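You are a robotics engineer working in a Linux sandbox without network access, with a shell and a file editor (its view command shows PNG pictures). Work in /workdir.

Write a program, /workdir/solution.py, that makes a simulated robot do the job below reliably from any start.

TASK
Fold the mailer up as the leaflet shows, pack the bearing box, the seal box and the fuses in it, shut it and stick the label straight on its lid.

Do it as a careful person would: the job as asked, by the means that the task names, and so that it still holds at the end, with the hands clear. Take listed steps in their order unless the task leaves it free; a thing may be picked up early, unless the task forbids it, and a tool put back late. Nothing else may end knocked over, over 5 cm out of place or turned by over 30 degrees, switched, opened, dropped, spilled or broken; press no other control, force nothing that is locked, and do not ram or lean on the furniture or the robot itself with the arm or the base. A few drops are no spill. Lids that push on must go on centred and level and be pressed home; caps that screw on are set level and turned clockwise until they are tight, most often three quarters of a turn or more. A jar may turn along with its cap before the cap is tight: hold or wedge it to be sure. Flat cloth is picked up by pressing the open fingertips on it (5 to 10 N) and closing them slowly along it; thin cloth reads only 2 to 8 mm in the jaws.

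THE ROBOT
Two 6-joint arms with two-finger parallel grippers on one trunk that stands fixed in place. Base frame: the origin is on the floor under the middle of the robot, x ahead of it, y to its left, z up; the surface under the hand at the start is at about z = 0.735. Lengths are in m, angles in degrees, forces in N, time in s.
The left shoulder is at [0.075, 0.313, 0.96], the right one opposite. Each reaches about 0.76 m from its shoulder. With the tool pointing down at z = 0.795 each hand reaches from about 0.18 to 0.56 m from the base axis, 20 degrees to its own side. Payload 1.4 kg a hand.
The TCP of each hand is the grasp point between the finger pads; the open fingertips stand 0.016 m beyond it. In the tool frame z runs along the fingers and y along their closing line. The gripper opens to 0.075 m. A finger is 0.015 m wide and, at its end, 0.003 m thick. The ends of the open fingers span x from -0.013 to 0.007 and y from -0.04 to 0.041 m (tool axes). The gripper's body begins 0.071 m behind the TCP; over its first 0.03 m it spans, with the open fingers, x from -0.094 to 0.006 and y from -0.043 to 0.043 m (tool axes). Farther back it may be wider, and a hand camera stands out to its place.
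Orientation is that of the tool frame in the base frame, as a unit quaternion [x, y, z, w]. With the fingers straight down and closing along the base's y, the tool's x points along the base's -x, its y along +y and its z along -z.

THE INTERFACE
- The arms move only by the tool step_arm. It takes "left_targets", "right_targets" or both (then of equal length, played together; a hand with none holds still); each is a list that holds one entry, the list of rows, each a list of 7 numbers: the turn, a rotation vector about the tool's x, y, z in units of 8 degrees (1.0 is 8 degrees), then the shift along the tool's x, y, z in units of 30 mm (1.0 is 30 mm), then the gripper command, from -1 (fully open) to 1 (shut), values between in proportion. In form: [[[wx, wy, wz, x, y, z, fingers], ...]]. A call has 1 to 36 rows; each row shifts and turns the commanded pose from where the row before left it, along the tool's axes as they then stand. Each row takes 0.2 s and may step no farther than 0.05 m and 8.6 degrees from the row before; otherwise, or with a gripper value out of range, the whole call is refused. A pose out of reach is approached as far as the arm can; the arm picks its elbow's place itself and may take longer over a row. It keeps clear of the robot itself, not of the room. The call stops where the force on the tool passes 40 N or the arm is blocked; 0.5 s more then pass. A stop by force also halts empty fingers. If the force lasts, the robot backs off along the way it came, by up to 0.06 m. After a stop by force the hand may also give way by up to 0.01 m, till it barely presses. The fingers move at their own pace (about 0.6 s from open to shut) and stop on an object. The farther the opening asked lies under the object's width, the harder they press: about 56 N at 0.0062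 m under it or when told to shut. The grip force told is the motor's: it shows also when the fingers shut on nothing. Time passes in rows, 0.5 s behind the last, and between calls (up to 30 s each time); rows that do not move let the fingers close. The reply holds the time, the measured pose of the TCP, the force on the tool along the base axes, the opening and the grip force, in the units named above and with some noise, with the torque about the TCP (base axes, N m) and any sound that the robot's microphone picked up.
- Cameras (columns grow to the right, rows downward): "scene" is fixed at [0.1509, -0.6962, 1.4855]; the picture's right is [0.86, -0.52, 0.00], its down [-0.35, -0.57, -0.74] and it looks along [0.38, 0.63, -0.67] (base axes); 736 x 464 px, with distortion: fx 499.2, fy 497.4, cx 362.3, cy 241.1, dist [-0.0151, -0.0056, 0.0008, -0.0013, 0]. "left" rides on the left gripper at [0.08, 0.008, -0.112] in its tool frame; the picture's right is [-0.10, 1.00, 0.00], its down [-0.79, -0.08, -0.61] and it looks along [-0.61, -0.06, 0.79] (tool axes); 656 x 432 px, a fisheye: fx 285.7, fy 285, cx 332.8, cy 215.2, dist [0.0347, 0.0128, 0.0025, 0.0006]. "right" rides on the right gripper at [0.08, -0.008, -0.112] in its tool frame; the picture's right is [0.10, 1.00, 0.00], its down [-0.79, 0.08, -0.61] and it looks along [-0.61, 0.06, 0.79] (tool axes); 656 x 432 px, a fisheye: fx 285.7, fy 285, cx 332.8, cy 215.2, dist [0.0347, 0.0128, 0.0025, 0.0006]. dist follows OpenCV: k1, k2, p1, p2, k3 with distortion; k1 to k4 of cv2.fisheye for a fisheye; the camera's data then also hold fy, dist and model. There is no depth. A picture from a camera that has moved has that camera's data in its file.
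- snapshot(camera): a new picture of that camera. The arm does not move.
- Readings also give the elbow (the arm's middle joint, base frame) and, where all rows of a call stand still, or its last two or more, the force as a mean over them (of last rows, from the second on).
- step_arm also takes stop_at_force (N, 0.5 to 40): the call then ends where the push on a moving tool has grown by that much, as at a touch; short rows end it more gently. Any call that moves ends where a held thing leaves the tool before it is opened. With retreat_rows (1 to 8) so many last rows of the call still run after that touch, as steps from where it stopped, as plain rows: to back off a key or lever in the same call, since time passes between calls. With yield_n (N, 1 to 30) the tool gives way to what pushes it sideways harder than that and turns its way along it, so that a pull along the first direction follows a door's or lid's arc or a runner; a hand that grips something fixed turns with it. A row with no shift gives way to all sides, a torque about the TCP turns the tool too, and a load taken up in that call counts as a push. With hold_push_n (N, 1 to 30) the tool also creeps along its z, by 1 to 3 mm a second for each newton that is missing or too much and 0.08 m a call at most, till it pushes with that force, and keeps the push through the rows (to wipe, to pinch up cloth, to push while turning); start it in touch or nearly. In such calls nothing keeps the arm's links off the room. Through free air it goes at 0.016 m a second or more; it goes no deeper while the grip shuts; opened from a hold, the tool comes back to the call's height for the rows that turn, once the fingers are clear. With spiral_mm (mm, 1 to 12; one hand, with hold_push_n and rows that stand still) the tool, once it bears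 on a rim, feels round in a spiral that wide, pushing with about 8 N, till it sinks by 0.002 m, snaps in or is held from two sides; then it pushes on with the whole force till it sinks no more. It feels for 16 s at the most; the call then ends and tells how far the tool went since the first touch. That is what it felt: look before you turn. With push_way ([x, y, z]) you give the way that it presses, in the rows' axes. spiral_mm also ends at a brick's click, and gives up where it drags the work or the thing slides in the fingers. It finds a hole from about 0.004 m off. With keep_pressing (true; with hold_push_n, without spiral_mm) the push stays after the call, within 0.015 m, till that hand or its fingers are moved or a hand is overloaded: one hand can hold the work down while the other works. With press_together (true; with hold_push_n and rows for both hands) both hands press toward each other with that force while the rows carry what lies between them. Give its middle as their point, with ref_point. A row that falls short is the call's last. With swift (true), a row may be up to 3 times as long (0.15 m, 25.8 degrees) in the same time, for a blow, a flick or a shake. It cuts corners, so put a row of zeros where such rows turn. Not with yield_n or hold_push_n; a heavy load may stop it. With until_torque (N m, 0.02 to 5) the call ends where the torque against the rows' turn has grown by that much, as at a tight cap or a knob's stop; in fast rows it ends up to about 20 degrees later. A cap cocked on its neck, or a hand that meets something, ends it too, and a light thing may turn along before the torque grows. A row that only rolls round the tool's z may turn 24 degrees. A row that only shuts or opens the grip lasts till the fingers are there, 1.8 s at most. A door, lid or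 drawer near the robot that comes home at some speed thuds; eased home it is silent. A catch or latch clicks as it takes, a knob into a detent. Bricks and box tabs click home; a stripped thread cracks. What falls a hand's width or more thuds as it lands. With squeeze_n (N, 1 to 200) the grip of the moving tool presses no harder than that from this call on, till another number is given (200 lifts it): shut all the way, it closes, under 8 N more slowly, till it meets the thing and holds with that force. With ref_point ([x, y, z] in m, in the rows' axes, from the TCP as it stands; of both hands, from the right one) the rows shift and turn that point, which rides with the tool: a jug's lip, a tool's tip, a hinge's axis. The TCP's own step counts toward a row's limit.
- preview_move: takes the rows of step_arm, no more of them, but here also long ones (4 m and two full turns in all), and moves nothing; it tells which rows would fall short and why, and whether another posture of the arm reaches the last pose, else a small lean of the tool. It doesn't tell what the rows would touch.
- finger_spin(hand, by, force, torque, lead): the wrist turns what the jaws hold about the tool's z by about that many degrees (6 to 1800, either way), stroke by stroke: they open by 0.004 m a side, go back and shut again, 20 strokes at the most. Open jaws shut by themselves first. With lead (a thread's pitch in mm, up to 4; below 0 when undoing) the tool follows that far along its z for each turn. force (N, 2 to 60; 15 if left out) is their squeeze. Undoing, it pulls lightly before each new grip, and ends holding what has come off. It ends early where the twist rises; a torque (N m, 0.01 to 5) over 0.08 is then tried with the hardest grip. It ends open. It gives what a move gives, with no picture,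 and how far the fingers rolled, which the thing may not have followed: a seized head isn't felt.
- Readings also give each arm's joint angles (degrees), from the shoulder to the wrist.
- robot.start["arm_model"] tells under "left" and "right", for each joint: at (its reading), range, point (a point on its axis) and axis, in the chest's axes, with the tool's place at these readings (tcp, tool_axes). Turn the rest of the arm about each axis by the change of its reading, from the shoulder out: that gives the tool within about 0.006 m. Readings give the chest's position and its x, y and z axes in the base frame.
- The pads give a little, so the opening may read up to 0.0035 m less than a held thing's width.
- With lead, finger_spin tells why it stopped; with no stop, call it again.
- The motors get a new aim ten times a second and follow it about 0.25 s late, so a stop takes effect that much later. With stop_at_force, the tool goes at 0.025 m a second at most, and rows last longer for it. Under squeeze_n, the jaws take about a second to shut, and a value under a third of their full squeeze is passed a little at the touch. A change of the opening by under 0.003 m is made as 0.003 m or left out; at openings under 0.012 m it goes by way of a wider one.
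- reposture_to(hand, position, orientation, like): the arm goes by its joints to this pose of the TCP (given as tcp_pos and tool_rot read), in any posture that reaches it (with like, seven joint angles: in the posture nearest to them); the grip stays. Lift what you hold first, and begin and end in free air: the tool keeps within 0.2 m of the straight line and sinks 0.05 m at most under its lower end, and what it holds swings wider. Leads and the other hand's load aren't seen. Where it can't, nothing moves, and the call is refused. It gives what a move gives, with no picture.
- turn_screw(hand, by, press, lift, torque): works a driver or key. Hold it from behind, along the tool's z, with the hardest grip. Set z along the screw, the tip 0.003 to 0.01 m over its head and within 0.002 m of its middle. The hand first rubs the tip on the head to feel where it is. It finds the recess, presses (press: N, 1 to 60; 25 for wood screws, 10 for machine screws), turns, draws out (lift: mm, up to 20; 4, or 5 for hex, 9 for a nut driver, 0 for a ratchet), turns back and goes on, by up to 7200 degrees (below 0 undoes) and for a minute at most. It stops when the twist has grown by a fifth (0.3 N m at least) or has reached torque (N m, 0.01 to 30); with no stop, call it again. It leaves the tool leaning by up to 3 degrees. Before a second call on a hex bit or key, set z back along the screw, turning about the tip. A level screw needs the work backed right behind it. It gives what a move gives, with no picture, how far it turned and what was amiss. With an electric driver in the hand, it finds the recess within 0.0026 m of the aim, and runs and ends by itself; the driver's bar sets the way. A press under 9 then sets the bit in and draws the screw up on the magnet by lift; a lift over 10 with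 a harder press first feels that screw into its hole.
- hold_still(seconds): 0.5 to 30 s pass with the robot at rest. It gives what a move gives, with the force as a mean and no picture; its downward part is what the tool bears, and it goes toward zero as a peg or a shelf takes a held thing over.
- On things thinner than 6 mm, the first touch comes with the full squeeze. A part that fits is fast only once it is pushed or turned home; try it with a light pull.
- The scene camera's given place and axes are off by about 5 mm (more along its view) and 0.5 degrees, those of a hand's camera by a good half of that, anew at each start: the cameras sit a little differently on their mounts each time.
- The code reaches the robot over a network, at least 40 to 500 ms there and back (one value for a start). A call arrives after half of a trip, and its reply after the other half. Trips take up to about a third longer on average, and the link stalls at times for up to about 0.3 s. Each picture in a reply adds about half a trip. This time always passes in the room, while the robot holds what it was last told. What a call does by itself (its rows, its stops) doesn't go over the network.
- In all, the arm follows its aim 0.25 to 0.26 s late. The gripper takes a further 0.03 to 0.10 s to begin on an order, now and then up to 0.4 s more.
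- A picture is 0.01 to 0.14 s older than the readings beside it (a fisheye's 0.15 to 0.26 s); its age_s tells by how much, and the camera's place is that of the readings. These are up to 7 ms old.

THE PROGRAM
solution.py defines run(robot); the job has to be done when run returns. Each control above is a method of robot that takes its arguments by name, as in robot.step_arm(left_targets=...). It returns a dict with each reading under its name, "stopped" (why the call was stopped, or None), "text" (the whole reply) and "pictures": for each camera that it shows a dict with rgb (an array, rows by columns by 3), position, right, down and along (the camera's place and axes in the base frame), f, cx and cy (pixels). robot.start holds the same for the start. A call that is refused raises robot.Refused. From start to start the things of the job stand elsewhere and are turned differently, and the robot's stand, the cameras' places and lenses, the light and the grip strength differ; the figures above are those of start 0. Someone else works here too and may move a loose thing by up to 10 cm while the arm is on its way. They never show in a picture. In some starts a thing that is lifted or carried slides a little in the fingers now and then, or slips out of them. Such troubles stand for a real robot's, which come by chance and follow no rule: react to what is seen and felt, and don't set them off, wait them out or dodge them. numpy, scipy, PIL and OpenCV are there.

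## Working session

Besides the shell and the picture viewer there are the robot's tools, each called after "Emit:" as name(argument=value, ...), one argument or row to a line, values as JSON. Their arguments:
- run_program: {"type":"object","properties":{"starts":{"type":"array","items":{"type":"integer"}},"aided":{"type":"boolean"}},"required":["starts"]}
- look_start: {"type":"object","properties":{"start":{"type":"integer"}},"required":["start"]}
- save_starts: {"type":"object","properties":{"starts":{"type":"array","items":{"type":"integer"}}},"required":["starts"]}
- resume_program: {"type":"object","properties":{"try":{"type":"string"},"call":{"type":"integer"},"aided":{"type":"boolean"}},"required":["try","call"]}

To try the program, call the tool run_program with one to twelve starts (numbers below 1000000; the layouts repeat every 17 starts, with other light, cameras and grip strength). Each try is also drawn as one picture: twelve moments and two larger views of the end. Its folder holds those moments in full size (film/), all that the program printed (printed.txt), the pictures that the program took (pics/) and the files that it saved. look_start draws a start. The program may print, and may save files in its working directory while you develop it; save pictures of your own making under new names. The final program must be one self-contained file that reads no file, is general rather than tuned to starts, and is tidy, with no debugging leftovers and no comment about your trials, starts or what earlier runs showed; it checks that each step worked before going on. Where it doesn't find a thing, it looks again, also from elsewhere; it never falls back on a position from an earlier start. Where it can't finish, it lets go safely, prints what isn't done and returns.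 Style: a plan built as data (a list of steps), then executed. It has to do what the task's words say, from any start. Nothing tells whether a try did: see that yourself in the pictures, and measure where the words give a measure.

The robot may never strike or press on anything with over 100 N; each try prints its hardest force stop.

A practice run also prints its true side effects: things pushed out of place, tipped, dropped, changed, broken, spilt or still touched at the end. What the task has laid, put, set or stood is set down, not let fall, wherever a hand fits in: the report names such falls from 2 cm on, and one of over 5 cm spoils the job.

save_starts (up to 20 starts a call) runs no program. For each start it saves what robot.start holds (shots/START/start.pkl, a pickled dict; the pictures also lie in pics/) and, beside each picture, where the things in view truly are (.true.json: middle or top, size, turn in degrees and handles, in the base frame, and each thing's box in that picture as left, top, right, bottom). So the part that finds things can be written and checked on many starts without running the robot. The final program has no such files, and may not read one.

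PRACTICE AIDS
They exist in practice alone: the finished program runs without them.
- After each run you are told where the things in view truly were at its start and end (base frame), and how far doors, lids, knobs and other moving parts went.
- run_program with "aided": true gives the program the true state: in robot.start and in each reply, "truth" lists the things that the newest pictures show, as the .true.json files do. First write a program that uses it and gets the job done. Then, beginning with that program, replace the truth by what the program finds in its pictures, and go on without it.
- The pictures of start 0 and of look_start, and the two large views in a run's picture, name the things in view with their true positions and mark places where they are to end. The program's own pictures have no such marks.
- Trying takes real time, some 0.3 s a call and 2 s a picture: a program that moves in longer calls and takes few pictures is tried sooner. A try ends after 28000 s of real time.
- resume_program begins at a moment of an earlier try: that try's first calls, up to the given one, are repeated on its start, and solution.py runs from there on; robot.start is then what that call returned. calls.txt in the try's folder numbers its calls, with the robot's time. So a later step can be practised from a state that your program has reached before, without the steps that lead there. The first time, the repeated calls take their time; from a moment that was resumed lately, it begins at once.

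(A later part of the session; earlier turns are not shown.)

Emit:
run_program(
  starts=[2,10,3,4],
  aided=true,
)

```text
start 2: the program ran to its end; ended at 1380 s after 631 calls; force stops 0; side effects: none; picture: runs/084_start2/film.png
truly, at the start (base frame, m): mailer middle [0.222, -0.179, 0.736], turned -77.0 degrees; bearing box middle [0.447, 0.289, 0.753], turned 157.0 degrees; mailer inside top [0.226, -0.178, 0.738], turned -77.0 degrees; seal box middle [0.398, 0.219, 0.758], turned 146.0 degrees; fuses middle [0.349, 0.148, 0.755], turned 156.0 degrees; label middle [0.309, -0.473, 0.81], turned -59.0 degrees; spares board middle [0.398, 0.219, 0.739], turned 153.0 degrees; mailer left lid wing middle [0.365, -0.04, 0.736], turned to 0.0 degrees (shut 90.0, open 0.0); mailer left back ear middle [0.278, -0.048, 0.736], turned to 0.0 degrees (shut 90.0, open 0.0); mailer left inner wall middle [0.18, 0.003, 0.736], turned to 0.0 degrees (shut 90.0, open 0.0); mailer right back ear middle [0.33, -0.272, 0.736], turned to 0.0 degrees (shut 90.0, open 0.0); mailer left wall top middle [0.187, -0.028, 0.736], turned to 0.0 degrees (shut 90.0, open 0.0); mailer back wall middle [0.306, -0.16, 0.736], turned to -0.0 degrees (shut 90.0, open 0.0); mailer right outer wall middle [0.25, -0.298, 0.736], turned to -0.0 degrees (shut 90.0, open 0.0); mailer right lid wing middle [0.411, -0.241, 0.736], turned to 0.0 degrees (shut 90.0, open 0.0); mailer right wall top middle [0.257, -0.33, 0.736], turned to 0.0 degrees (shut 90.0, open 0.0)
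truly, at the end (base frame, m): mailer middle [0.421, -0.053, 0.736], turned -81.0 degrees; label middle [0.309, -0.473, 0.81], turned -59.0 degrees; spares board middle [0.399, 0.218, 0.739], turned 153.0 degrees; label feeder middle [0.345, -0.451, 0.772], turned -59.0 degrees; mailer left wall top middle [0.407, 0.036, 0.795], turned to 82.8 degrees (shut 90.0, open 0.0); mailer right wall top middle [0.434, -0.143, 0.795], turned to 81.6 degrees (shut 90.0, open 0.0); mailer left outer wall middle [0.406, 0.039, 0.766], turned to 89.6 degrees (shut 90.0, open 0.0); mailer right outer wall middle [0.435, -0.146, 0.766], turned to 89.6 degrees (shut 90.0, open 0.0); mailer left inner wall middle [0.408, 0.032, 0.767], turned to 96.5 degrees (shut 90.0, open 0.0); mailer right inner wall middle [0.433, -0.139, 0.767], turned to 97.6 degrees (shut 90.0, open 0.0); mailer lid middle [0.421, -0.053, 0.792], turned to 91.5 degrees (shut 90.0, open 0.0); mailer front wall middle [0.364, -0.062, 0.765], turned to 89.4 degrees (shut 90.0, open 0.0); mailer tuck flap middle [0.367, -0.061, 0.764], turned to 88.0 degrees (shut 90.0, open 0.0); mailer leaflet middle [0.71, -0.037, 0.868], turned -74.0 degrees
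truly, parts that move: mailer left lid wing turns from 90 (shut) to 0 (open) degrees: 0 at the start, -2.2 to 172 on the way, 93.1 at the end; mailer left back ear turns from 90 (shut) to 0 (open) degrees: 0 at the start, 0 to 163.3 on the way, 89.5 at the end; mailer left inner wall turns from 90 (shut) to 0 (open) degrees: 0 at the start, 0 to 99.5 on the way, 96.5 at the end; mailer right back ear turns from 90 (shut) to 0 (open) degrees: 0 at the start, -0.1 to 160.6 on the way, 89.5 at the end; mailer left wall top turns from 90 (shut) to 0 (open) degrees: 0 at the start, 0 to 99 on the way, 82.8 at the end; mailer back wall turns from 90 (shut) to 0 (open) degrees: -0 at the start, -0 to 91.3 on the way, 90.9 at the end; mailer right outer wall turns from 90 (shut) to 0 (open) degrees: -0 at the start, -0 to 90.4 on the way, 89.6 at the end; mailer right lid wing turns from 90 (shut) to 0 (open) degrees: 0 at the start, 0 to 172 on the way, 93.5 at the end
reached 19 cpu 83

start 10: the program ran to its end; ended at 1207 s after 527 calls; force stops 0; side effects: none; picture: runs/084_start10/film.png
truly, at the start (base frame, m): mailer middle [0.454, 0.063, 0.736], turned -85.0 degrees; bearing box middle [0.583, 0.346, 0.753], turned -51.0 degrees; mailer inside top [0.458, 0.063, 0.738], turned -85.0 degrees; seal box middle [0.659, 0.385, 0.758], turned -62.0 degrees; fuses middle [0.735, 0.425, 0.755], turned -52.0 degrees; label middle [0.533, -0.298, 0.81], turned -113.0 degrees; mailer right front ear middle [0.38, -0.059, 0.736], turned to -0.0 degrees (shut 90.0, open 0.0); mailer front wall middle [0.369, 0.055, 0.736], turned to 0.0 degrees (shut 90.0, open 0.0); mailer right outer wall middle [0.465, -0.059, 0.736], turned to -0.0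 degrees (shut 90.0, open 0.0); mailer right wall top middle [0.468, -0.092, 0.736], turned to 0.0 degrees (shut 90.0, open 0.0); mailer right inner wall middle [0.471, -0.123, 0.736], turned to 0.0 degrees (shut 90.0, open 0.0); mailer right back ear middle [0.548, -0.044, 0.736], turned to 0.0 degrees (shut 90.0, open 0.0); mailer left front ear middle [0.36, 0.169, 0.736], turned to -0.0 degrees (shut 90.0, open 0.0); mailer back wall middle [0.539, 0.07, 0.736], turned to -0.0 degrees (shut 90.0, open 0.0); mailer left outer wall middle [0.443, 0.185, 0.736], turned to -0.0 degrees (shut 90.0, open 0.0); mailer right lid wing middle [0.633, -0.025, 0.736], turned to 0.0 degrees (shut 90.0, open 0.0)
truly, at the end (base frame, m): mailer middle [0.386, -0.051, 0.736], turned -94.0 degrees; bearing box middle [0.392, -0.01, 0.747], turned -93.0 degrees; mailer inside top [0.39, -0.051, 0.738], turned -94.0 degrees; seal box middle [0.405, -0.074, 0.752], turned -94.0 degrees; fuses middle [0.735, 0.425, 0.755], turned -52.0 degrees; label middle [0.533, -0.298, 0.81], turned -113.0 degrees; mailer right lid wing middle [0.439, -0.158, 0.85], turned to 0.2 degrees (shut 90.0, open 0.0); mailer left lid wing middle [0.452, 0.048, 0.85], turned to -1.1 degrees (shut 90.0, open 0.0); mailer right wall top middle [0.381, -0.141, 0.795], turned to 81.4 degrees (shut 90.0, open 0.0); mailer left wall top middle [0.392, 0.039, 0.795], turned to 81.3 degrees (shut 90.0, open 0.0); mailer right outer wall middle [0.38, -0.144, 0.766], turned to 89.6 degrees (shut 90.0, open 0.0); mailer left outer wall middle [0.392, 0.042, 0.766], turned to 89.6 degrees (shut 90.0, open 0.0); mailer right inner wall middle [0.381, -0.137, 0.767], turned to 97.8 degrees (shut 90.0, open 0.0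); mailer left inner wall middle [0.392, 0.035, 0.767], turned to 97.9 degrees (shut 90.0, open 0.0); mailer right back ear middle [0.412, -0.143, 0.765], turned to 89.5 degrees (shut 90.0, open 0.0); mailer left back ear middle [0.424, 0.037, 0.765], turned to 89.5 degrees (shut 90.0, open 0.0)
truly, parts that move: mailer right front ear turns from 90 (shut) to 0 (open) degrees: -0 at the start, -72.4 to 157.8 on the way, 89.5 at the end; mailer front wall turns from 90 (shut) to 0 (open) degrees: 0 at the start, -0.3 to 159.1 on the way, 89.3 at the end; mailer right outer wall turns from 90 (shut) to 0 (open) degrees: -0 at the start, -0 to 90.4 on the way, 89.6 at the end; mailer right wall top turns from 90 (shut) to 0 (open) degrees: 0 at the start, 0 to 99.1 on the way, 81.4 at the end; mailer right inner wall turns from 90 (shut) to 0 (open) degrees: 0 at the start, 0 to 109.2 on the way, 97.8 at the end; mailer right back ear turns from 90 (shut) to 0 (open) degrees: 0 at the start, 0 to 152.7 on the way, 89.5 at the end; mailer left front ear turns from 90 (shut) to 0 (open) degrees: -0 at the start, -72.4 to 170.3 on the way, 89.5 at the end; mailer back wall turns from 90 (shut) to 0 (open) degrees: -0 at the start, -0 to 92.4 on the way, 89.1 at the end
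reached 13 cpu 93

start 3: the program ran to its end; ended at 1464 s after 619 calls; force stops 0; side effects: none; picture: runs/084_start3/film.png
truly, at the start (base frame, m): mailer middle [0.344, -0.024, 0.736], turned -75.0 degrees; bearing box middle [0.376, 0.42, 0.753], turned -172.0 degrees; mailer inside top [0.348, -0.023, 0.738], turned -75.0 degrees; seal box middle [0.37, 0.334, 0.758], turned 177.0 degrees; fuses middle [0.364, 0.249, 0.755], turned -173.0 degrees; label middle [0.329, -0.431, 0.81], turned -91.0 degrees; mailer front wall middle [0.262, -0.046, 0.736], turned to 0.0 degrees (shut 90.0, open 0.0); mailer right front ear middle [0.292, -0.157, 0.736], turned to -0.0 degrees (shut 90.0, open 0.0); mailer right outer wall middle [0.375, -0.143, 0.736], turned to -0.0 degrees (shut 90.0, open 0.0); mailer left front ear middle [0.233, 0.065, 0.736], turned to -0.0 degrees (shut 90.0, open 0.0); mailer left inner wall middle [0.296, 0.156, 0.736], turned to 0.0 degrees (shut 90.0, open 0.0); mailer right wall top middle [0.383, -0.174, 0.736], turned to 0.0 degrees (shut 90.0, open 0.0); mailer left wall top middle [0.304, 0.125, 0.736], turned to 0.0 degrees (shut 90.0, open 0.0); mailer back wall middle [0.427, -0.002, 0.736], turned to -0.0 degrees (shut 90.0, open 0.0); mailer left outer wall middle [0.313, 0.094, 0.736], turned to -0.0 degrees (shut 90.0, open 0.0); spares board middle [0.37, 0.334, 0.739], turned -176.0 degrees
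truly, at the end (base frame, m): label middle [0.407, -0.069, 0.794], turned -89.0 degrees; label feeder middle [0.372, -0.431, 0.772], turned -91.0 degrees; spares board middle [0.37, 0.334, 0.739], turned -176.0 degrees; mailer left wall top middle [0.4, 0.045, 0.795], turned to 82.1 degrees (shut 90.0, open 0.0); mailer right wall top middle [0.404, -0.135, 0.795], turned to 82.0 degrees (shut 90.0, open 0.0); mailer left outer wall middle [0.4, 0.048, 0.766], turned to 89.6 degrees (shut 90.0, open 0.0); mailer right outer wall middle [0.404, -0.139, 0.766], turned to 89.6 degrees (shut 90.0, open 0.0); mailer left inner wall middle [0.4, 0.041, 0.767], turned to 97.1 degrees (shut 90.0, open 0.0); mailer right inner wall middle [0.404, -0.131, 0.767], turned to 97.2 degrees (shut 90.0, open 0.0); mailer lid middle [0.403, -0.045, 0.792], turned to 91.3 degrees (shut 90.0, open 0.0); mailer front wall middle [0.345, -0.046, 0.765], turned to 89.3 degrees (shut 90.0, open 0.0); mailer tuck flap middle [0.348, -0.046, 0.764], turned to 88.3 degrees (shut 90.0, open 0.0); mailer back wall middle [0.458, -0.044, 0.766], turned to 91.1 degrees (shut 90.0, open 0.0); mailer leaflet middle [0.746, 0.005, 0.868], turned -94.0 degrees
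truly, parts that move: mailer front wall turns from 90 (shut) to 0 (open) degrees: 0 at the start, 0 to 158.5 on the way, 89.3 at the end; mailer right front ear turns from 90 (shut) to 0 (open) degrees: -0 at the start, -70.1 to 154.9 on the way, 89.5 at the end; mailer right outer wall turns from 90 (shut) to 0 (open) degrees: -0 at the start, -0 to 90.4 on the way, 89.6 at the end; mailer left front ear turns from 90 (shut) to 0 (open) degrees: -0 at the start, -70.1 to 166.5 on the way, 89.5 at the end; mailer left inner wall turns from 90 (shut) to 0 (open) degrees: 0 at the start, 0 to 99.6 on the way, 97.1 at the end; mailer right wall top turns from 90 (shut) to 0 (open) degrees: 0 at the start, 0 to 99 on the way, 82 at the end; mailer left wall top turns from 90 (shut) to 0 (open) degrees: 0 at the start, 0 to 99.5 on the way, 82.1 at the end; mailer back wall turns from 90 (shut) to 0 (open) degrees: -0 at the start, -0 to 91.3 on the way, 91.1 at the end
reached all cpu 74

start 4: the program ran to its end; ended at 1314 s after 551 calls; force stops 0; side effects: none; picture: runs/084_start4/film.png
truly, at the start (base frame, m): mailer middle [0.356, -0.02, 0.736], turned -53.0 degrees; bearing box middle [0.319, 0.258, 0.753], turned -60.0 degrees; mailer inside top [0.359, -0.017, 0.738], turned -53.0 degrees; seal box middle [0.401, 0.284, 0.758], turned -71.0 degrees; fuses middle [0.483, 0.309, 0.755], turned -61.0 degrees; label middle [0.398, -0.489, 0.81], turned -67.0 degrees; mailer front wall middle [0.288, -0.071, 0.736], turned to 0.0 degrees (shut 90.0, open 0.0); mailer right front ear middle [0.358, -0.162, 0.736], turned to -0.0 degrees (shut 90.0, open 0.0); mailer right outer wall middle [0.43, -0.118, 0.736], turned to -0.0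 degrees (shut 90.0, open 0.0); mailer right wall top middle [0.449, -0.143, 0.736], turned to 0.0 degrees (shut 90.0, open 0.0); mailer right inner wall middle [0.468, -0.169, 0.736], turned to 0.0 degrees (shut 90.0, open 0.0); mailer left front ear middle [0.22, 0.021, 0.736], turned to -0.0 degrees (shut 90.0, open 0.0); mailer back wall middle [0.424, 0.032, 0.736], turned to -0.0 degrees (shut 90.0, open 0.0); mailer right back ear middle [0.492, -0.061, 0.736], turned to 0.0 degrees (shut 90.0, open 0.0); mailer left outer wall middle [0.282, 0.078, 0.736], turned to -0.0 degrees (shut 90.0, open 0.0); mailer left wall top middle [0.263, 0.104, 0.736], turned to 0.0 degrees (shut 90.0, open 0.0)
truly, at the end (base frame, m): mailer middle [0.397, -0.05, 0.736], turned -88.0 degrees; label middle [0.407, -0.077, 0.795], turned -87.0 degrees; spares board middle [0.401, 0.283, 0.739], turned -64.0 degrees; mailer right wall top middle [0.401, -0.14, 0.795], turned to 87.3 degrees (shut 90.0, open 0.0); mailer left wall top middle [0.394, 0.04, 0.795], turned to 82.0 degrees (shut 90.0, open 0.0); label feeder middle [0.437, -0.472, 0.772], turned -67.0 degrees; mailer right outer wall middle [0.401, -0.143, 0.766], turned to 89.5 degrees (shut 90.0, open 0.0); mailer left outer wall middle [0.394, 0.044, 0.766], turned to 89.6 degrees (shut 90.0, open 0.0); mailer right inner wall middle [0.401, -0.136, 0.766], turned to 92.0 degrees (shut 90.0, open 0.0); mailer right lid wing middle [0.401, -0.13, 0.771], turned to 93.9 degrees (shut 90.0, open 0.0); mailer left inner wall middle [0.394, 0.037, 0.767], turned to 97.3 degrees (shut 90.0, open 0.0); mailer lid middle [0.398, -0.05, 0.792], turned to 91.2 degrees (shut 90.0, open 0.0); mailer front wall middle [0.341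, -0.052, 0.765], turned to 89.2 degrees (shut 90.0, open 0.0); mailer tuck flap middle [0.344, -0.052, 0.764], turned to 88.4 degrees (shut 90.0, open 0.0); mailer back wall middle [0.453, -0.048, 0.766], turned to 91.2 degrees (shut 90.0, open 0.0)
truly, parts that move: mailer front wall turns from 90 (shut) to 0 (open) degrees: 0 at the start, 0 to 151.3 on the way, 89.2 at the end; mailer right front ear turns from 90 (shut) to 0 (open) degrees: -0 at the start, -45.6 to 155.3 on the way, 89.5 at the end; mailer right outer wall turns from 90 (shut) to 0 (open) degrees: -0 at the start, -0 to 90.4 on the way, 89.5 at the end; mailer right wall top turns from 90 (shut) to 0 (open) degrees: 0 at the start, 0 to 99.4 on the way, 87.3 at the end; mailer right inner wall turns from 90 (shut) to 0 (open) degrees: 0 at the start, 0 to 98.9 on the way, 92 at the end; mailer left front ear turns from 90 (shut) to 0 (open) degrees: -0 at the start, -45.6 to 162.6 on the way, 89.5 at the end; mailer back wall turns from 90 (shut) to 0 (open) degrees: -0 at the start, -0 to 91.3 on the way, 91.2 at the end; mailer right back ear turns from 90 (shut) to 0 (open) degrees: 0 at the start, 0 to 158.9 on the way, 89.5 at the end
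reached all cpu 63
```

```bash
cd /workdir; for s in 2 10 3 4; do ./lga 084_start$s; done; cat src/j_pack.py
```

```text
== 084_start2
# survey[63] M1,-2,-0 dz0,0 edge 153 #0 fw=18 #1 fw=90 lfe=-24 rfe=-24 #2 rbe=17 #3 rbe=83 #4 bw=42 lbe=85 #5 lfe=89 #6 rfe=80 #7 row=16 #8 low=15 gl[351] row=7(14) >>[361] !CLICKS #9 low=90 >>[395] !CLICKS insp[403] rfe=90(81) #10 row=90 saw[406] bb:-1,-3,0,-0 saw[408] bb:0,-3,0,-0 #11 bb@2,41,11,-90 t0 saw[436] sb:0,-3,0,1 saw[454] sb:-3,1,0,-2 #12 sb@24,-22,16,89 t0 saw[475] f:6,-5,0,1 #13 f@-26,-29,13,-1 t0 #14 rlw=94 #15 llw=93 gl[534] M0,-6,-0 #16 tf=53 #17 l=92 #18 l=92 saw[605] FAIL !the label has moved saw[612] FAIL !the label has moved saw[619] FAIL !the label has moved saw[626] FAIL !the label has moved # STOPPED it did not work in 4 tries 
== 084_start10
# survey[63] M-5,-1,-0 dz-1,-0 edge 333 bb:0,-3,0,-1 sb:4,1,0,0 f:-1,-3,0,0 l:5,-2,0,0 #0 fw=11 insp[140] rfe=-1(-12) #1 fw=94 lfe=-40 rfe=-40 #2 rbe=17 #3 rbe=80 #4 bw=41 lbe=88 #5 lfe=91 #6 rfe=81 #7 row=16 #8 low=15 gl[344] row=4(18) gl[380] row=1(11) gl[385] row=1(11) liw=30(70) lwt=58(35) >>[394] !CLICKS insp[402] liw=98(107) #9 low=90 >>[423] !CLICKS insp[431] rfe=90(82) rbe=90(81) #10 row=90 saw[434] bb:-4,0,0,-1 #11 bb@3,41,11,1 t0 saw[455] sb:2,-4,0,-1 gl[462] M2,-4,-0 #12 sb@21,-22,16,0 t0 saw[476] f:1,-3,0,-1 !no hand can take the fuses saw[482] f:1,-3,0,-0 saw[485] f:1,-3,0,-0 !no hand can take the fuses saw[491] f:1,-3,0,-1 saw[494] f:1,-3,0,-0 !no hand can take the fuses saw[503] f:1,-3,0,-1 !no hand can take the fuses saw[509] f:1,-3,0,-1 saw[512] f:1,-3,0,-1 !no hand can take the fuses saw[518] f:1,-3,0,-1 saw[521] f:1,-3,0,-1 !no hand can take the fuses # STOPPED it did not work in 6 tries 
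== 084_start3
# survey[63] M12,2,1 dz0,0 edge 168 bb:-1,3,0,-0 >>[100] right OOR(row 1: body; 0.005 m and 1.0 degrees) #0 fw=22 #1 fw=94 lfe=-37 rfe=-37 #2 rbe=11 #3 rbe=82 #4 bw=41 lbe=88 #5 lfe=89 #6 rfe=80 #7 row=15 #8 low=15 gl[331] row=6(15) >>[346] !CLICKS insp[354] llw=9(-1) #9 low=90 gl[356] llw=9(-1) insp[363] llw=9(-1) gl[365] llw=9(-1) gl[369] llw=9(-1) >>[380] !CLICKS insp[388] rfe=90(81) llw=9(-1) #10 row=90 insp[406] llw=9(-1) #11 bb@0,38,11,-90 t0 gl[419] llw=9(-1) insp[427] llw=9(-1) #12 sb@25,-28,16,0 t0 gl[440] llw=9(-1) insp[448] llw=9(-0) #13 f@-24,-33,13,0 t0 gl[453] llw=9(-0) gl[457] llw=9(-0) insp[473] llw=9(-0) #14 rlw=93 gl[479] llw=9(-0) #15 llw=95 #16 tf=51 #17 l=92 #18 l=92 #19 l@4,-24,58,0 t2 #20 l=91 l@5,-24,58,0 t2 
== 084_start4
# survey[63] dz-1,0 edge 228 #0 fw=22 #1 fw=90 lfe=-22 rfe=-22 #2 rbe=15 #3 rbe=83 #4 bw=42 lbe=90 #5 lfe=88 #6 rfe=80 #7 row=15 #8 low=15 >>[285] !CLICKS #9 low=90 >>[310] !CLICKS insp[318] rfe=90(79) riw=92(107) #10 row=90 insp[336] riw=92(99) #11 bb@6,41,11,-90 t0 gl[349] riw=92(99) insp[357] riw=92(100) #12 sb@26,-22,16,-90 t0 gl[370] M-1,-4,0 riw=92(100) insp[378] riw=92(100) saw[381] f:5,-3,0,-0 #13 f@-24,-28,13,0 t0 insp[403] riw=92(100) #14 rlw=94 gl[405] riw=92(100) gl[409] riw=92(100) insp[425] riw=92(100) #15 llw=94 insp[435] riw=92(100) #16 tf=53 insp[461] riw=92(99) >>[474] STOP r2 (right): the held thing left the tool insp[488] riw=92(99) l=92(100) #17 l=92 gl[490] riw=92(99) insp[496] riw=92(99) #18 l=92 gl[498] riw=92(99) gl[500] riw=92(99) insp[509] riw=92(99) saw[511] l:4,0,0,1 gl[517] riw=92(99) insp[528] riw=92(99) #19 l@9,-28,59,1 t2 gl[530] riw=92(99) gl[532] riw=92(99) insp[541] riw=92(99) gl[543] riw=92(99) insp[551] riw=92(99) #20 l=91 l@9,-27,59,1 t2 


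# ---------------------------------------------------------------- packing

# Where each item goes with its long side across the box, and how the hand must lean to fit between wall and lid.
Berth = namedtuple("Berth", "u v back out")
BERTHS = {"bearing box": Berth(4, 37, 42, -9), "seal box": Berth(23, -27, 48, 3), "fuses": Berth(-21, -33, 27, 6)}
Hold = namedtuple("Hold", "hand pose width lean")


def best_hold(bench, item, lean, deviations, turns):
    """The easiest hold on an item at about this lean, or None."""
    obstacles, rated = Obstacles(bench.solids(item.name)), []
    for hand, turn, deviation in product(HANDS, turns, deviations):
        R = tool(hand, back=lean + deviation)
        hold = Hold(hand, pose(rot_z(turn)) @ pose(R, [7 * R[0, 2], 0, 3 + tip_drop(R)]), item.size[turn % 180 == 0], lean + deviation)
        aim = Aim(item.frame @ hold.pose, FULL_OPENING)
        rating = min(bench.ease(hand, aim, obstacles), bench.ease(hand, aim.drawn_back(25).moved(30 * UP), obstacles), 9)
        if rating > 1:
            rated.append((rating - 0.4 * abs(deviation) - 0.5 * (hand == "right"), hold))
    return max(rated, key=lambda pair: pair[0], default=(0, None))[1]


def pick_up(bench, item, hold):
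    hand, hands = hold.hand, bench.hands
    bench.go(hand, Aim(item.frame @ hold.pose, FULL_OPENING).drawn_back(25).moved(30 * UP))
    aim = Aim(see_closely(bench, hand, item).frame @ hold.pose, FULL_OPENING)
    bench.lead(hand, aim.drawn_back(15).moved(18 * UP), aim, aim)
    bench.lead(hand, aim.opened(hold.width - 10), *[aim.opened(0)] * 3, pace=8, squeeze=30)
    if abs(hands.opening(hand) - hold.width) > 6:
        raise Trouble(f"the {item.name} does not sit in the jaws")
    radius = min(item.size) / 2
    corners = np.array(list(product((-1, 1), repeat=3))) * (np.divide(item.size, 2) - 0.6 * radius) + item.size[2] / 2 * UP
    hands.arms[hand].load = np.column_stack([carry(inverse(hold.pose), corners), np.full(8, radius)])
    del bench.pieces[item.name]
    bench.lead(hand, aim.opened(0).moved(15 * UP), aim.opened(0).drawn_back(15).moved(30 * UP))


def set_down(bench, item, hold, R, point, entry):
    """Lowers an item from the entry to a point of its support, with the hand turned as R, and lets go of it there."""
    hand, turn = hold.hand, R @ hold.pose[:3, :3].T
    centre = pose(turn, point + np.abs(turn[2]) @ item.size / 2 * UP)
    aim = Aim(centre @ shift(0, 0, -item.size[2] / 2) @ hold.pose, 0)
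    bench.go(hand, aim.moved(entry))
    weight = bench.hands.state(hand).force
    if abs(bench.hands.opening(hand) - hold.width) > 6:
        raise Trouble(f"the {item.name} has slipped out")
    bench.hands.arms[hand].load = NO_BALLS
    bench.pieces[item.name] = item.placed(pose(rot_z(heading(centre)), point))
    bench.lead(hand, aim.moved(entry).pushing(weight), aim.moved(0.4 * entry * [0.6, 0.6, 1]).pushing(weight), aim.pushing(weight), aim)
    opened = aim.opened(min(hold.width + 7, FULL_OPENING))
    bench.lead(hand, aim.opened(hold.width - 8), pace=60)
    bench.lead(hand, *[opened] * 3, opened.moved(0.4 * entry * [0.6, 0.2, 1]), opened.moved(entry))


def bring_nearer(bench, item):
    """Moves an item that cannot be taken as its berth needs to a free place where it can."""
    hold = best_hold(bench, item, 30, range(-30, 27, 4), (0, 90, 180, 270))
    if not hold:
        raise Trouble(f"no hand can take the {item.name}")
    obstacles, side = Obstacles(bench.solids(item.name, "table")), SIDE[hold.hand]
    places = np.array([(x, side * y, TABLE, 55) for x in range(430, 520, 20) for y in range(140, 460, 20)])
    place = max(places, key=lambda ball: min(obstacles.gaps(ball[None]).min(), 20) - 0.02 * np.hypot(ball[0] - 470, abs(ball[1]) - 280))
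    pick_up(bench, item, hold)
    set_down(bench, item, hold, tool(hold.hand, back=min(hold.lean, 44)), place[:3], 40 * UP)


def berth_in(frame, name):
    """How the hand is turned at an item's berth, the middle of the berth, and the step from there to its entry."""
    u, v, back, out = BERTHS[name]
    return frame[:3, :3] @ rot_x(-out) @ rot_y(-back) @ DOWN, carry(frame, [u, v, CARD]), frame[:3, :3] @ [-11 - 0.4 * u, -0.3 * v, 72]


def reach_berth(bench, name):
    R, point, entry = berth_in(bench.mailer.frame, name)
    bench.lead("left", Aim(pose(R, point + entry + [-10, 0, 25]), 60), Aim(pose(R, point + 10 * UP), 60))


def pack(bench, name):
    item = find_item(bench, name)
    hold = best_hold(bench, item, BERTHS[name].back, (0, -5, 5, -10, 10), (90, 270) if item.size[0] > item.size[1] else (0, 90, 180, 270))
    if not hold:
        return bring_nearer(bench, item)
    pick_up(bench, item, hold)
    bench.glance("scene", OTHER[hold.hand])
    set_down(bench, item, hold, *berth_in(bench.mailer.frame, name))


def is_packed(bench, name):
    u, v, _ = carry(inverse(bench.mailer.frame), find_item(bench, name).frame[:3, 3])
    if abs(u) < 42 and abs(v) < 70:
        del bench.pieces[name]
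    return name not in bench.pieces


# ---------------------------------------------------------------- labelling

LABEL_PLACE = shift(-1, -20, 60)


def label_lean(bench):
    """How the right hand is turned to the label so that it reaches it well."""
    obstacles, frame = Obstacles(ROBOT_SOLIDS), bench.pieces["label"].frame

    def rating(lean):
        aim = aim_in(frame, tool("right", -90, *lean), [-28, 0, 3], 30)
        return (min(9, *(bench.ease("right", a, obstacles) for a in (aim, aim.drawn_back(30), aim.moved(80 * UP))))
                - 0.15 * np.hypot(0.5 * (lean[0] - 15), lean[1] - 50))

    return tool("right", -90, *max(product(range(0, 31, 5), range(38, 58, 2)), key=rating))


def peel_label(bench):
    """Takes the label by its free end and peels it off upward."""
    def at(x, z, opening=0):
        return aim_in(bench.pieces["label"].frame, bench.label_lean, [x, 0, z], opening)

    bench.go("right", at(-28, 3, 30).drawn_back(30))
    bench.pieces["label"] = see_closely(bench, "right", bench.pieces["label"])
    bench.lead("right", at(-28, 3, 30).drawn_back(22), at(-28, 2, 30), pace=4)
    bench.lead("right", *[at(-27, 7)] * 4, at(-21, 23), at(-14, 45), at(-14, 80), pace=3, squeeze=200)


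def lay_label(bench):
    """Lays the label on the lid, where the other hand holds it while the jaws come off its glue."""
    def at(x, z, opening=0):
        return aim_in(bench.mailer.frame @ LABEL_PLACE, bench.label_lean, [x, 0, z], opening)

    bench.go("right", at(-12, 85))
    bench.glance("scene", *HANDS)
    bench.lead("right", at(-12, 70), at(-12, 44), at(-21, 23), at(-26, 10), pace=3)
    hold_down(bench, "left", carry(LABEL_PLACE, [13, 0, 1]), 15, out=45)
    bench.lead("right", *[at(-26, 12, 16)] * 5, at(-75, 12, 16), at(-70, 50, 24), pace=3)
    lift_off(bench, "left")


def stick_label(bench):
    if bench.attempt:
        find_label(bench)
    peel_label(bench)
    for _ in range(3):
        with suppress(Trouble):
            return lay_label(bench)
        if bench.hands.aims["right"].opening:
            raise Trouble("the label was let go too soon")
        inspect(bench, hands=["left"])


def smooth_label(bench):
    frame, R, way = bench.mailer.frame @ LABEL_PLACE, tool("right", back=5), []
    for x in (-8, -20, -33, 5, 19, 33):
        spot = aim_in(frame, R, [x, 0, 0], 26)
        way += [spot.moved(20 * UP), spot, *[spot.pushing(-9 * UP)] * 2, spot, spot.moved(20 * UP)]
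    arrive(bench, "right", way[0])
    bench.lead("right", *way)


def is_labelled(bench):
    place = bench.mailer.frame @ LABEL_PLACE
    fit = spot_piece(bench.pictures, Piece(place, "label"), 50, 30)
    return fit.share > 0.6 and abs(heading(inverse(place) @ fit.thing.frame)) < 6
```

```bash
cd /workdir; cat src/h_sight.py
```

```text
# ---------------------------------------------------------------- looking

Shot = namedtuple("Shot", "name data angles mount")
Sighting = namedtuple("Sighting", "shot place weights")
SCENE_SPREAD = np.r_[np.radians([0.5] * 3), 5, 5, 10]
CAMERA_PLACE = np.array([80, 0, -128])
ARM_UNREST = np.r_[np.radians([0.06] * 3), [0.4] * 3]


def shoot(bench, name, reply=None):
    data, hands = (reply or bench.robot.snapshot(camera=name))["pictures"][name], bench.hands
    if name not in HANDS:
        return Shot(name, data, None, given_camera(data))
    return Shot(name, data, hands.link_angles(name), inverse(hands.read_pose(name)) @ given_camera(data))


def true_camera(bench, shot):
    if shot.name not in HANDS:
        return shot.mount @ nudge(bench.scene_errors)
    arm = bench.hands.arms[shot.name]
    return arm.true_pose(shot.angles) @ shot.mount @ nudge(arm.errors[6:12])


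def develop(bench, shot):
    hands = bench.hands
    balls = [arm_balls(hands.arms[hand], hands.link_angles(hand), hands.opening(hand)) for hand in HANDS]
    return Picture(shot.data, true_camera(bench, shot), np.vstack(balls))


def sight_blank(bench, shot, picture, reach, turn):
    """Where the camera stood as seen from the flat blank, or None if the picture does not show the blank well."""
    picture.camera = true_camera(bench, shot)
    blank = search_thing([picture], replace(bench.mailer, doubts=bench.mailer.doubts * 1e-4), reach, turn, margin=14)
    fit = fit_thing([picture], blank, 40, LOOSE_CAMERA, {"platform": ROBOT_SOLIDS["platform"]})
    if fit.share < 0.62 or fit.count < 90:
        return None
    spread = 2 * np.linalg.inv(fit.certainty[-7:, -7:])[:6, :6] + np.diag(ARM_UNREST ** 2)
    return Sighting(shot, inverse(blank.frame) @ fit.cameras[0], np.linalg.cholesky(np.linalg.inv(spread)).T)


def on_table(T):
    return pose(rot_z(heading(T)), [T[0, 3], T[1, 3], TABLE])


def varied_views(bench, hand, target, count):
    """Poses in which a hand sees the target, with postures as unlike as can be, in an order that is short to drive."""
    arm, obstacles, other, views = bench.hands.arms[hand], Obstacles(bench.solids()), bench.balls(OTHER[hand]), []
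    for _ in range(1500):
        R = tool(hand, *bench.chance.uniform([-70, -10, -25], [150, 50, 45]))
        sight = bench.chance.uniform(220, 400) * unit(bench.chance.normal([-0.3, 0, 0.95], [0.08, 0.25, 0]))
        T = pose(R, target - R @ (sight + CAMERA_PLACE))
        if len(views) < 50 and obstacles.gaps(hand_balls(T, 0)).min() > 30:
            q, miss = bench.posture(hand, T, margin=8)
            if miss < 1 and obstacles.arm_gaps(arm, q, 0).min() > 30 and ball_gap(arm_balls(arm, q, 0), other) > 60:
                views.append((T, q))
    postures = np.array([bench.hands.angles[hand]] + [q for _, q in views])
    chosen, tour = set(spread_out(postures, count + 1)), [0]
    while len(tour) < len(chosen):
        tour.append(min(chosen - set(tour), key=lambda i: np.linalg.norm(postures[i] - postures[tour[-1]])))
    return [views[i - 1][0] for i in tour[1:]]


def tour_views(bench, hand, target, count):
    """Brings a hand to rest at one view after the other, leaving out any that it cannot get to."""
    for view in varied_views(bench, hand, target, count):
        with suppress(Trouble):
            bench.go(hand, Aim(view, 0))
            bench.hands.wait(0.5)
            yield view


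def adjust_errors(bench, touches=()):
    """Finds the errors of the arms and cameras and the blank's place; gives how badly each sighting agrees."""
    mean, spread = np.r_[ERROR_MEAN, ERROR_MEAN, np.zeros(9)], np.r_[ERROR_SPREAD, ERROR_SPREAD, SCENE_SPREAD, 20, 100, 100]
    guess, (left, right) = bench.mailer, bench.hands.arms.values()

    def misses(shares):
        left.errors, right.errors, bench.scene_errors, moved = np.split(mean + shares * spread, [18, 36, 42])
        bench.mailer = guess.changed(moved)
        return np.array([s.weights @ six_of(inverse(bench.mailer.frame @ s.place) @ true_camera(bench, s.shot))
                         for s in bench.sightings])

    def all_misses(shares):
        return np.r_[misses(shares).ravel(), [2 * (arm.true_pose(q)[2, 3] - height) for arm, q, height in touches], shares]

    return np.linalg.norm(misses(least_squares(all_misses, np.zeros(len(mean)), ftol=1e-3).x), axis=1)


def picture_blank(bench):
    """Takes pictures of the flat blank with the arms in many postures."""
    views, unfound = [], bench.mailer

    def look(name):
        shot = shoot(bench, name)
        views.append((shot, develop(bench, shot)))
        if bench.mailer is unfound and (sighting := sight_blank(bench, *views[-1], 400, 180)):
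            bench.mailer = Mailer(on_table(true_camera(bench, shot) @ inverse(sighting.place)))

    rests = {hand: Aim(pose(tool(hand, out=15, back=5), carry(TABLE_MIDDLE, [-60, SIDE[hand] * 330, 230])), 0) for hand in HANDS}
    for hand in HANDS:
        bench.go(hand, rests[hand])
    for name in ("scene", *HANDS):
        look(name)
    for hand in HANDS:
        for _ in tour_views(bench, hand, carry(bench.mailer.frame, [50, 0, 0]), 8):
            look(hand)
        bench.go(hand, rests[hand])
    return views


def calibrate(bench):
    """Finds the flat blank and uses it as the target by which the errors of both arms are measured."""
    for _ in range(3):
        for arm in bench.hands.arms.values():
            arm.errors, bench.scene_errors = ERROR_MEAN, np.zeros(6)
        views = picture_blank(bench)
        for reach, turn in ((110, 20), (30, 5)):
            bench.sightings = list(filter(None, (sight_blank(bench, *view, reach, turn) for view in views)))
            while bench.sightings and (misses := adjust_errors(bench)).max() > 6:
                del bench.sightings[misses.argmax()]
        if all(sum(s.shot.name == hand for s in bench.sightings) >= 7 for hand in HANDS):
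            for shot, picture in views:
                picture.camera = true_camera(bench, shot)
            bench.pictures = [picture for _, picture in views]
            return
    raise Trouble("the pictures do not agree on where the blank lies")


def take_pictures(bench, *names):
    bench.pictures = [develop(bench, shoot(bench, name)) for name in names]
    return bench.pictures


def pictures_from_elsewhere(bench, hands, target):
    pictures = []
    for hand in hands:
        for _ in tour_views(bench, hand, target + [0, SIDE[hand] * 100 * (len(hands) - 1), 0], 4 // len(hands)):
            pictures += take_pictures(bench, hand)
        stand_by(bench, hand)
    return pictures + take_pictures(bench, "scene")


def nearer_hand(bench, thing):
    return "left" if thing.frame[1, 3] > bench.mailer.frame[1, 3] else "right"


def spot_piece(pictures, guess, reach, turn, others=None):
    """Searches again round the first find, because the outline that shows depends on where the piece stands."""
    margin = np.clip(min(guess.size[1], 120) / 10, 6, 12)
    for reach in (reach, 4 * margin):
        guess = search_thing(pictures, guess, reach, turn, margin)
    return fit_thing(pictures, guess, margin, others=others)


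def find_piece(bench, guess, reach, turn, least=0.7):
    """Looks for a piece in the newest pictures and, failing that, from other places."""
    pictures = bench.pictures
    for hands in (None, HANDS, ["left"], ["right"]):
        if hands:
            aside = [0, sum(SIDE[hand] for hand in hands) * reach / 2, 0]
            pictures = pictures_from_elsewhere(bench, hands, guess.frame[:3, 3] + aside)
        fit = spot_piece(pictures, guess, reach, turn)
        if fit.share > least and fit.count > 35:
            bench.pieces[guess.name] = fit.thing
            return fit.thing
    raise Trouble(f"the {guess.name} is not to be found")


def find_label(bench):
    """The label's frame points from its free end to the feeder."""
    feeder = find_piece(bench, Piece(TABLE_MIDDLE, "feeder"), 560, 45, least=0.3)
    label = find_piece(bench, Piece(feeder.frame @ shift(0, 0, feeder.size[2]), "label"), 60, 90)
    if carry(inverse(label.frame), feeder.frame[:3, 3])[0] < 0:
        bench.pieces["label"] = label.placed(label.frame @ pose(rot_z(180)))
    bench.label_lean = label_lean(bench)


def find_table_edge(pictures):
    grid = level_grid(TABLE_MIDDLE, 70, 5)[:70]
    seen = sum(picture.sample(picture.clear * (brown(picture) < 0.6), grid) for picture in pictures).sum(1)
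    green = sum(picture.sample(picture.clear * (picture.green > -0.04) * (picture.light > -0.6) * (brown(picture) < 0.3), grid)
                for picture in pictures).sum(1)
    return grid[np.cumsum(green / (seen + 1) - 0.5).argmin(), 0, 0] + 3


def survey(bench):
    """Finds all the other things on the table."""
    pictures = bench.pictures
    items = [find_piece(bench, Piece(TABLE_MIDDLE @ shift(0, 0, 9), name), 560, 90) for name in ITEMS]
    find_piece(bench, Piece(on_table(items[1].frame), "board"), 130, 90, least=0.5)
    find_label(bench)
    find_piece(bench, Leaflet(TABLE_MIDDLE @ shift(320, 0, 0), "leaflet"), 260, 35, least=0.5)
    bench.table_edge, bench.unseen = find_table_edge(pictures), {}


def best_fold(pictures, mailer, crease):
    """The angle of a crease at which the edges of its panel show best."""
    paints = [mailer.paint(picture) for picture in pictures]

    def support(angle):
        total = -0.02 * abs(angle - mailer.folds[crease])
        for picture, paint in zip(pictures, paints):
            edges = visible_edges(mailer.folded({crease: angle}), picture.camera[:3, 3],
                                  [name for name in PANELS if hangs_on(name, crease)])
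            if len(edges.points):
                offsets, _, in_view = edge_offsets(picture, paint, picture.camera, edges, 3.5)
                total += in_view @ (np.isfinite(offsets) - np.where(edges.outline, 0.5, 0.4))
        return total

    return max(np.arange(-40.0 if "front ear" in crease else -20.0, 125, 4), key=support)


def see_mailer(pictures, mailer, creases):
    mailer = fit_thing(pictures, mailer).thing
    for crease in creases:
        mailer = mailer.folded({crease: best_fold(pictures, mailer, crease)}).doubting([crease], 4)
    return fit_thing(pictures, mailer, 12)


def stand_by(bench, hand):
    """Takes a hand to its side of the mailer, from where it sees the whole of it."""
    x, y = bench.mailer.frame[:2, 3]
    aim = Aim(pose(tool(hand, out=22, back=10), [np.clip(x - 25, 330, 380), y + SIDE[hand] * 265, TABLE + 175]), 0)
    for choice in (aim, aim.moved([20, 60 * SIDE[hand], 30])):
        with suppress(Trouble):
            if max(apart(choice.pose, bench.hands.aims[hand].pose)) > 20:
                bench.go(hand, choice)
            return


def inspect(bench, creases=(), mishaps=(), hands=HANDS):
    """Stands back and finds the mailer. The creases named may be at any angle; the mishaps are other folds that it may have."""
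    for hand in sorted(hands, key=lambda hand: -bench.hands.aims[hand].pose[2, 3]):
        stand_by(bench, hand)
    pictures = take_pictures(bench, "scene", *HANDS)
    guesses = [bench.mailer.folded({name: folds[name] for name in folds.keys() - bench.fixed}) for folds in ({}, *mishaps)]
    for attempt in range(3):
        fits = [see_mailer(pictures, guess, creases) for guess in guesses]
        if max(fit.share for fit in fits) < 0.8:
            fits += [see_mailer(pictures, search_thing(pictures, guess, 160, 45), creases) for guess in guesses]
        fit = max(fits, key=lambda fit: fit.share)
        if fit.share < 0.75:
            loose = [name for name in CREASES if name not in bench.fixed and "wall top" not in name]
            fit = max(fit, see_mailer(pictures, fit.thing, loose), key=lambda fit: fit.share)
        if fit.share > 0.7 - 0.1 * attempt and fit.count > 100:
            bench.mailer = fit.thing
            return
        pictures = pictures_from_elsewhere(bench, hands, bench.mailer.frame[:3, 3])
    raise Trouble("the mailer cannot be made out")


def arrive(bench, hand, aim):
    """Takes a hand close to the mailer and makes sure from there that the mailer is still in its place."""
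    bench.go(hand, aim)
    bench.glance(hand)


def see_closely(bench, hand, piece):
    fit = fit_thing(take_pictures(bench, hand), replace(piece, doubts=np.array([4.0, 5, 5])), 9, others=bench.mailer.solids())
    if fit.count < 0.55 * fit.expected or fit.count < 10:
        raise Trouble(f"the {piece.name} has moved")
    return fit.thing


def support_under(bench, frame):
    """The frame, set on whatever lies under it."""
    solids = bench.solids()
    under = Obstacles({name: solids[name] for name in ("table", "board", "base")})
    return shift(0, 0, 100 - under.hits(frame[:3, 3] + 100 * UP, -UP[None])[1][0]) @ frame


def find_item(bench, name):
    """Finds an item wherever it is and on whichever face it lies."""
    guess = bench.pieces.get(name, Piece(TABLE_MIDDLE @ shift(0, 150, 0), name))
    length, width, height = KINDS[name].size
    pictures, others = take_pictures(bench, "scene", *HANDS), bench.mailer.solids()
    for hands in (None, [nearer_hand(bench, guess)], HANDS):
        if hands:
            pictures = pictures_from_elsewhere(bench, hands, guess.frame[:3, 3])
        for reach in (24, 480):
            frame = support_under(bench, search_thing(pictures, guess, reach, 90, 6).frame)
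            fit = max((spot_piece(pictures, Piece(frame, name, size), 18, 90, others)
                       for size in {(length, width, height), (length, height, width), (width, height, length)}), key=lambda fit: fit.share)
            if fit.share > 0.65 and fit.count > 20:
                bench.pieces[name] = fit.thing
                return fit.thing
    raise Trouble(f"the {name} is not to be found")
```

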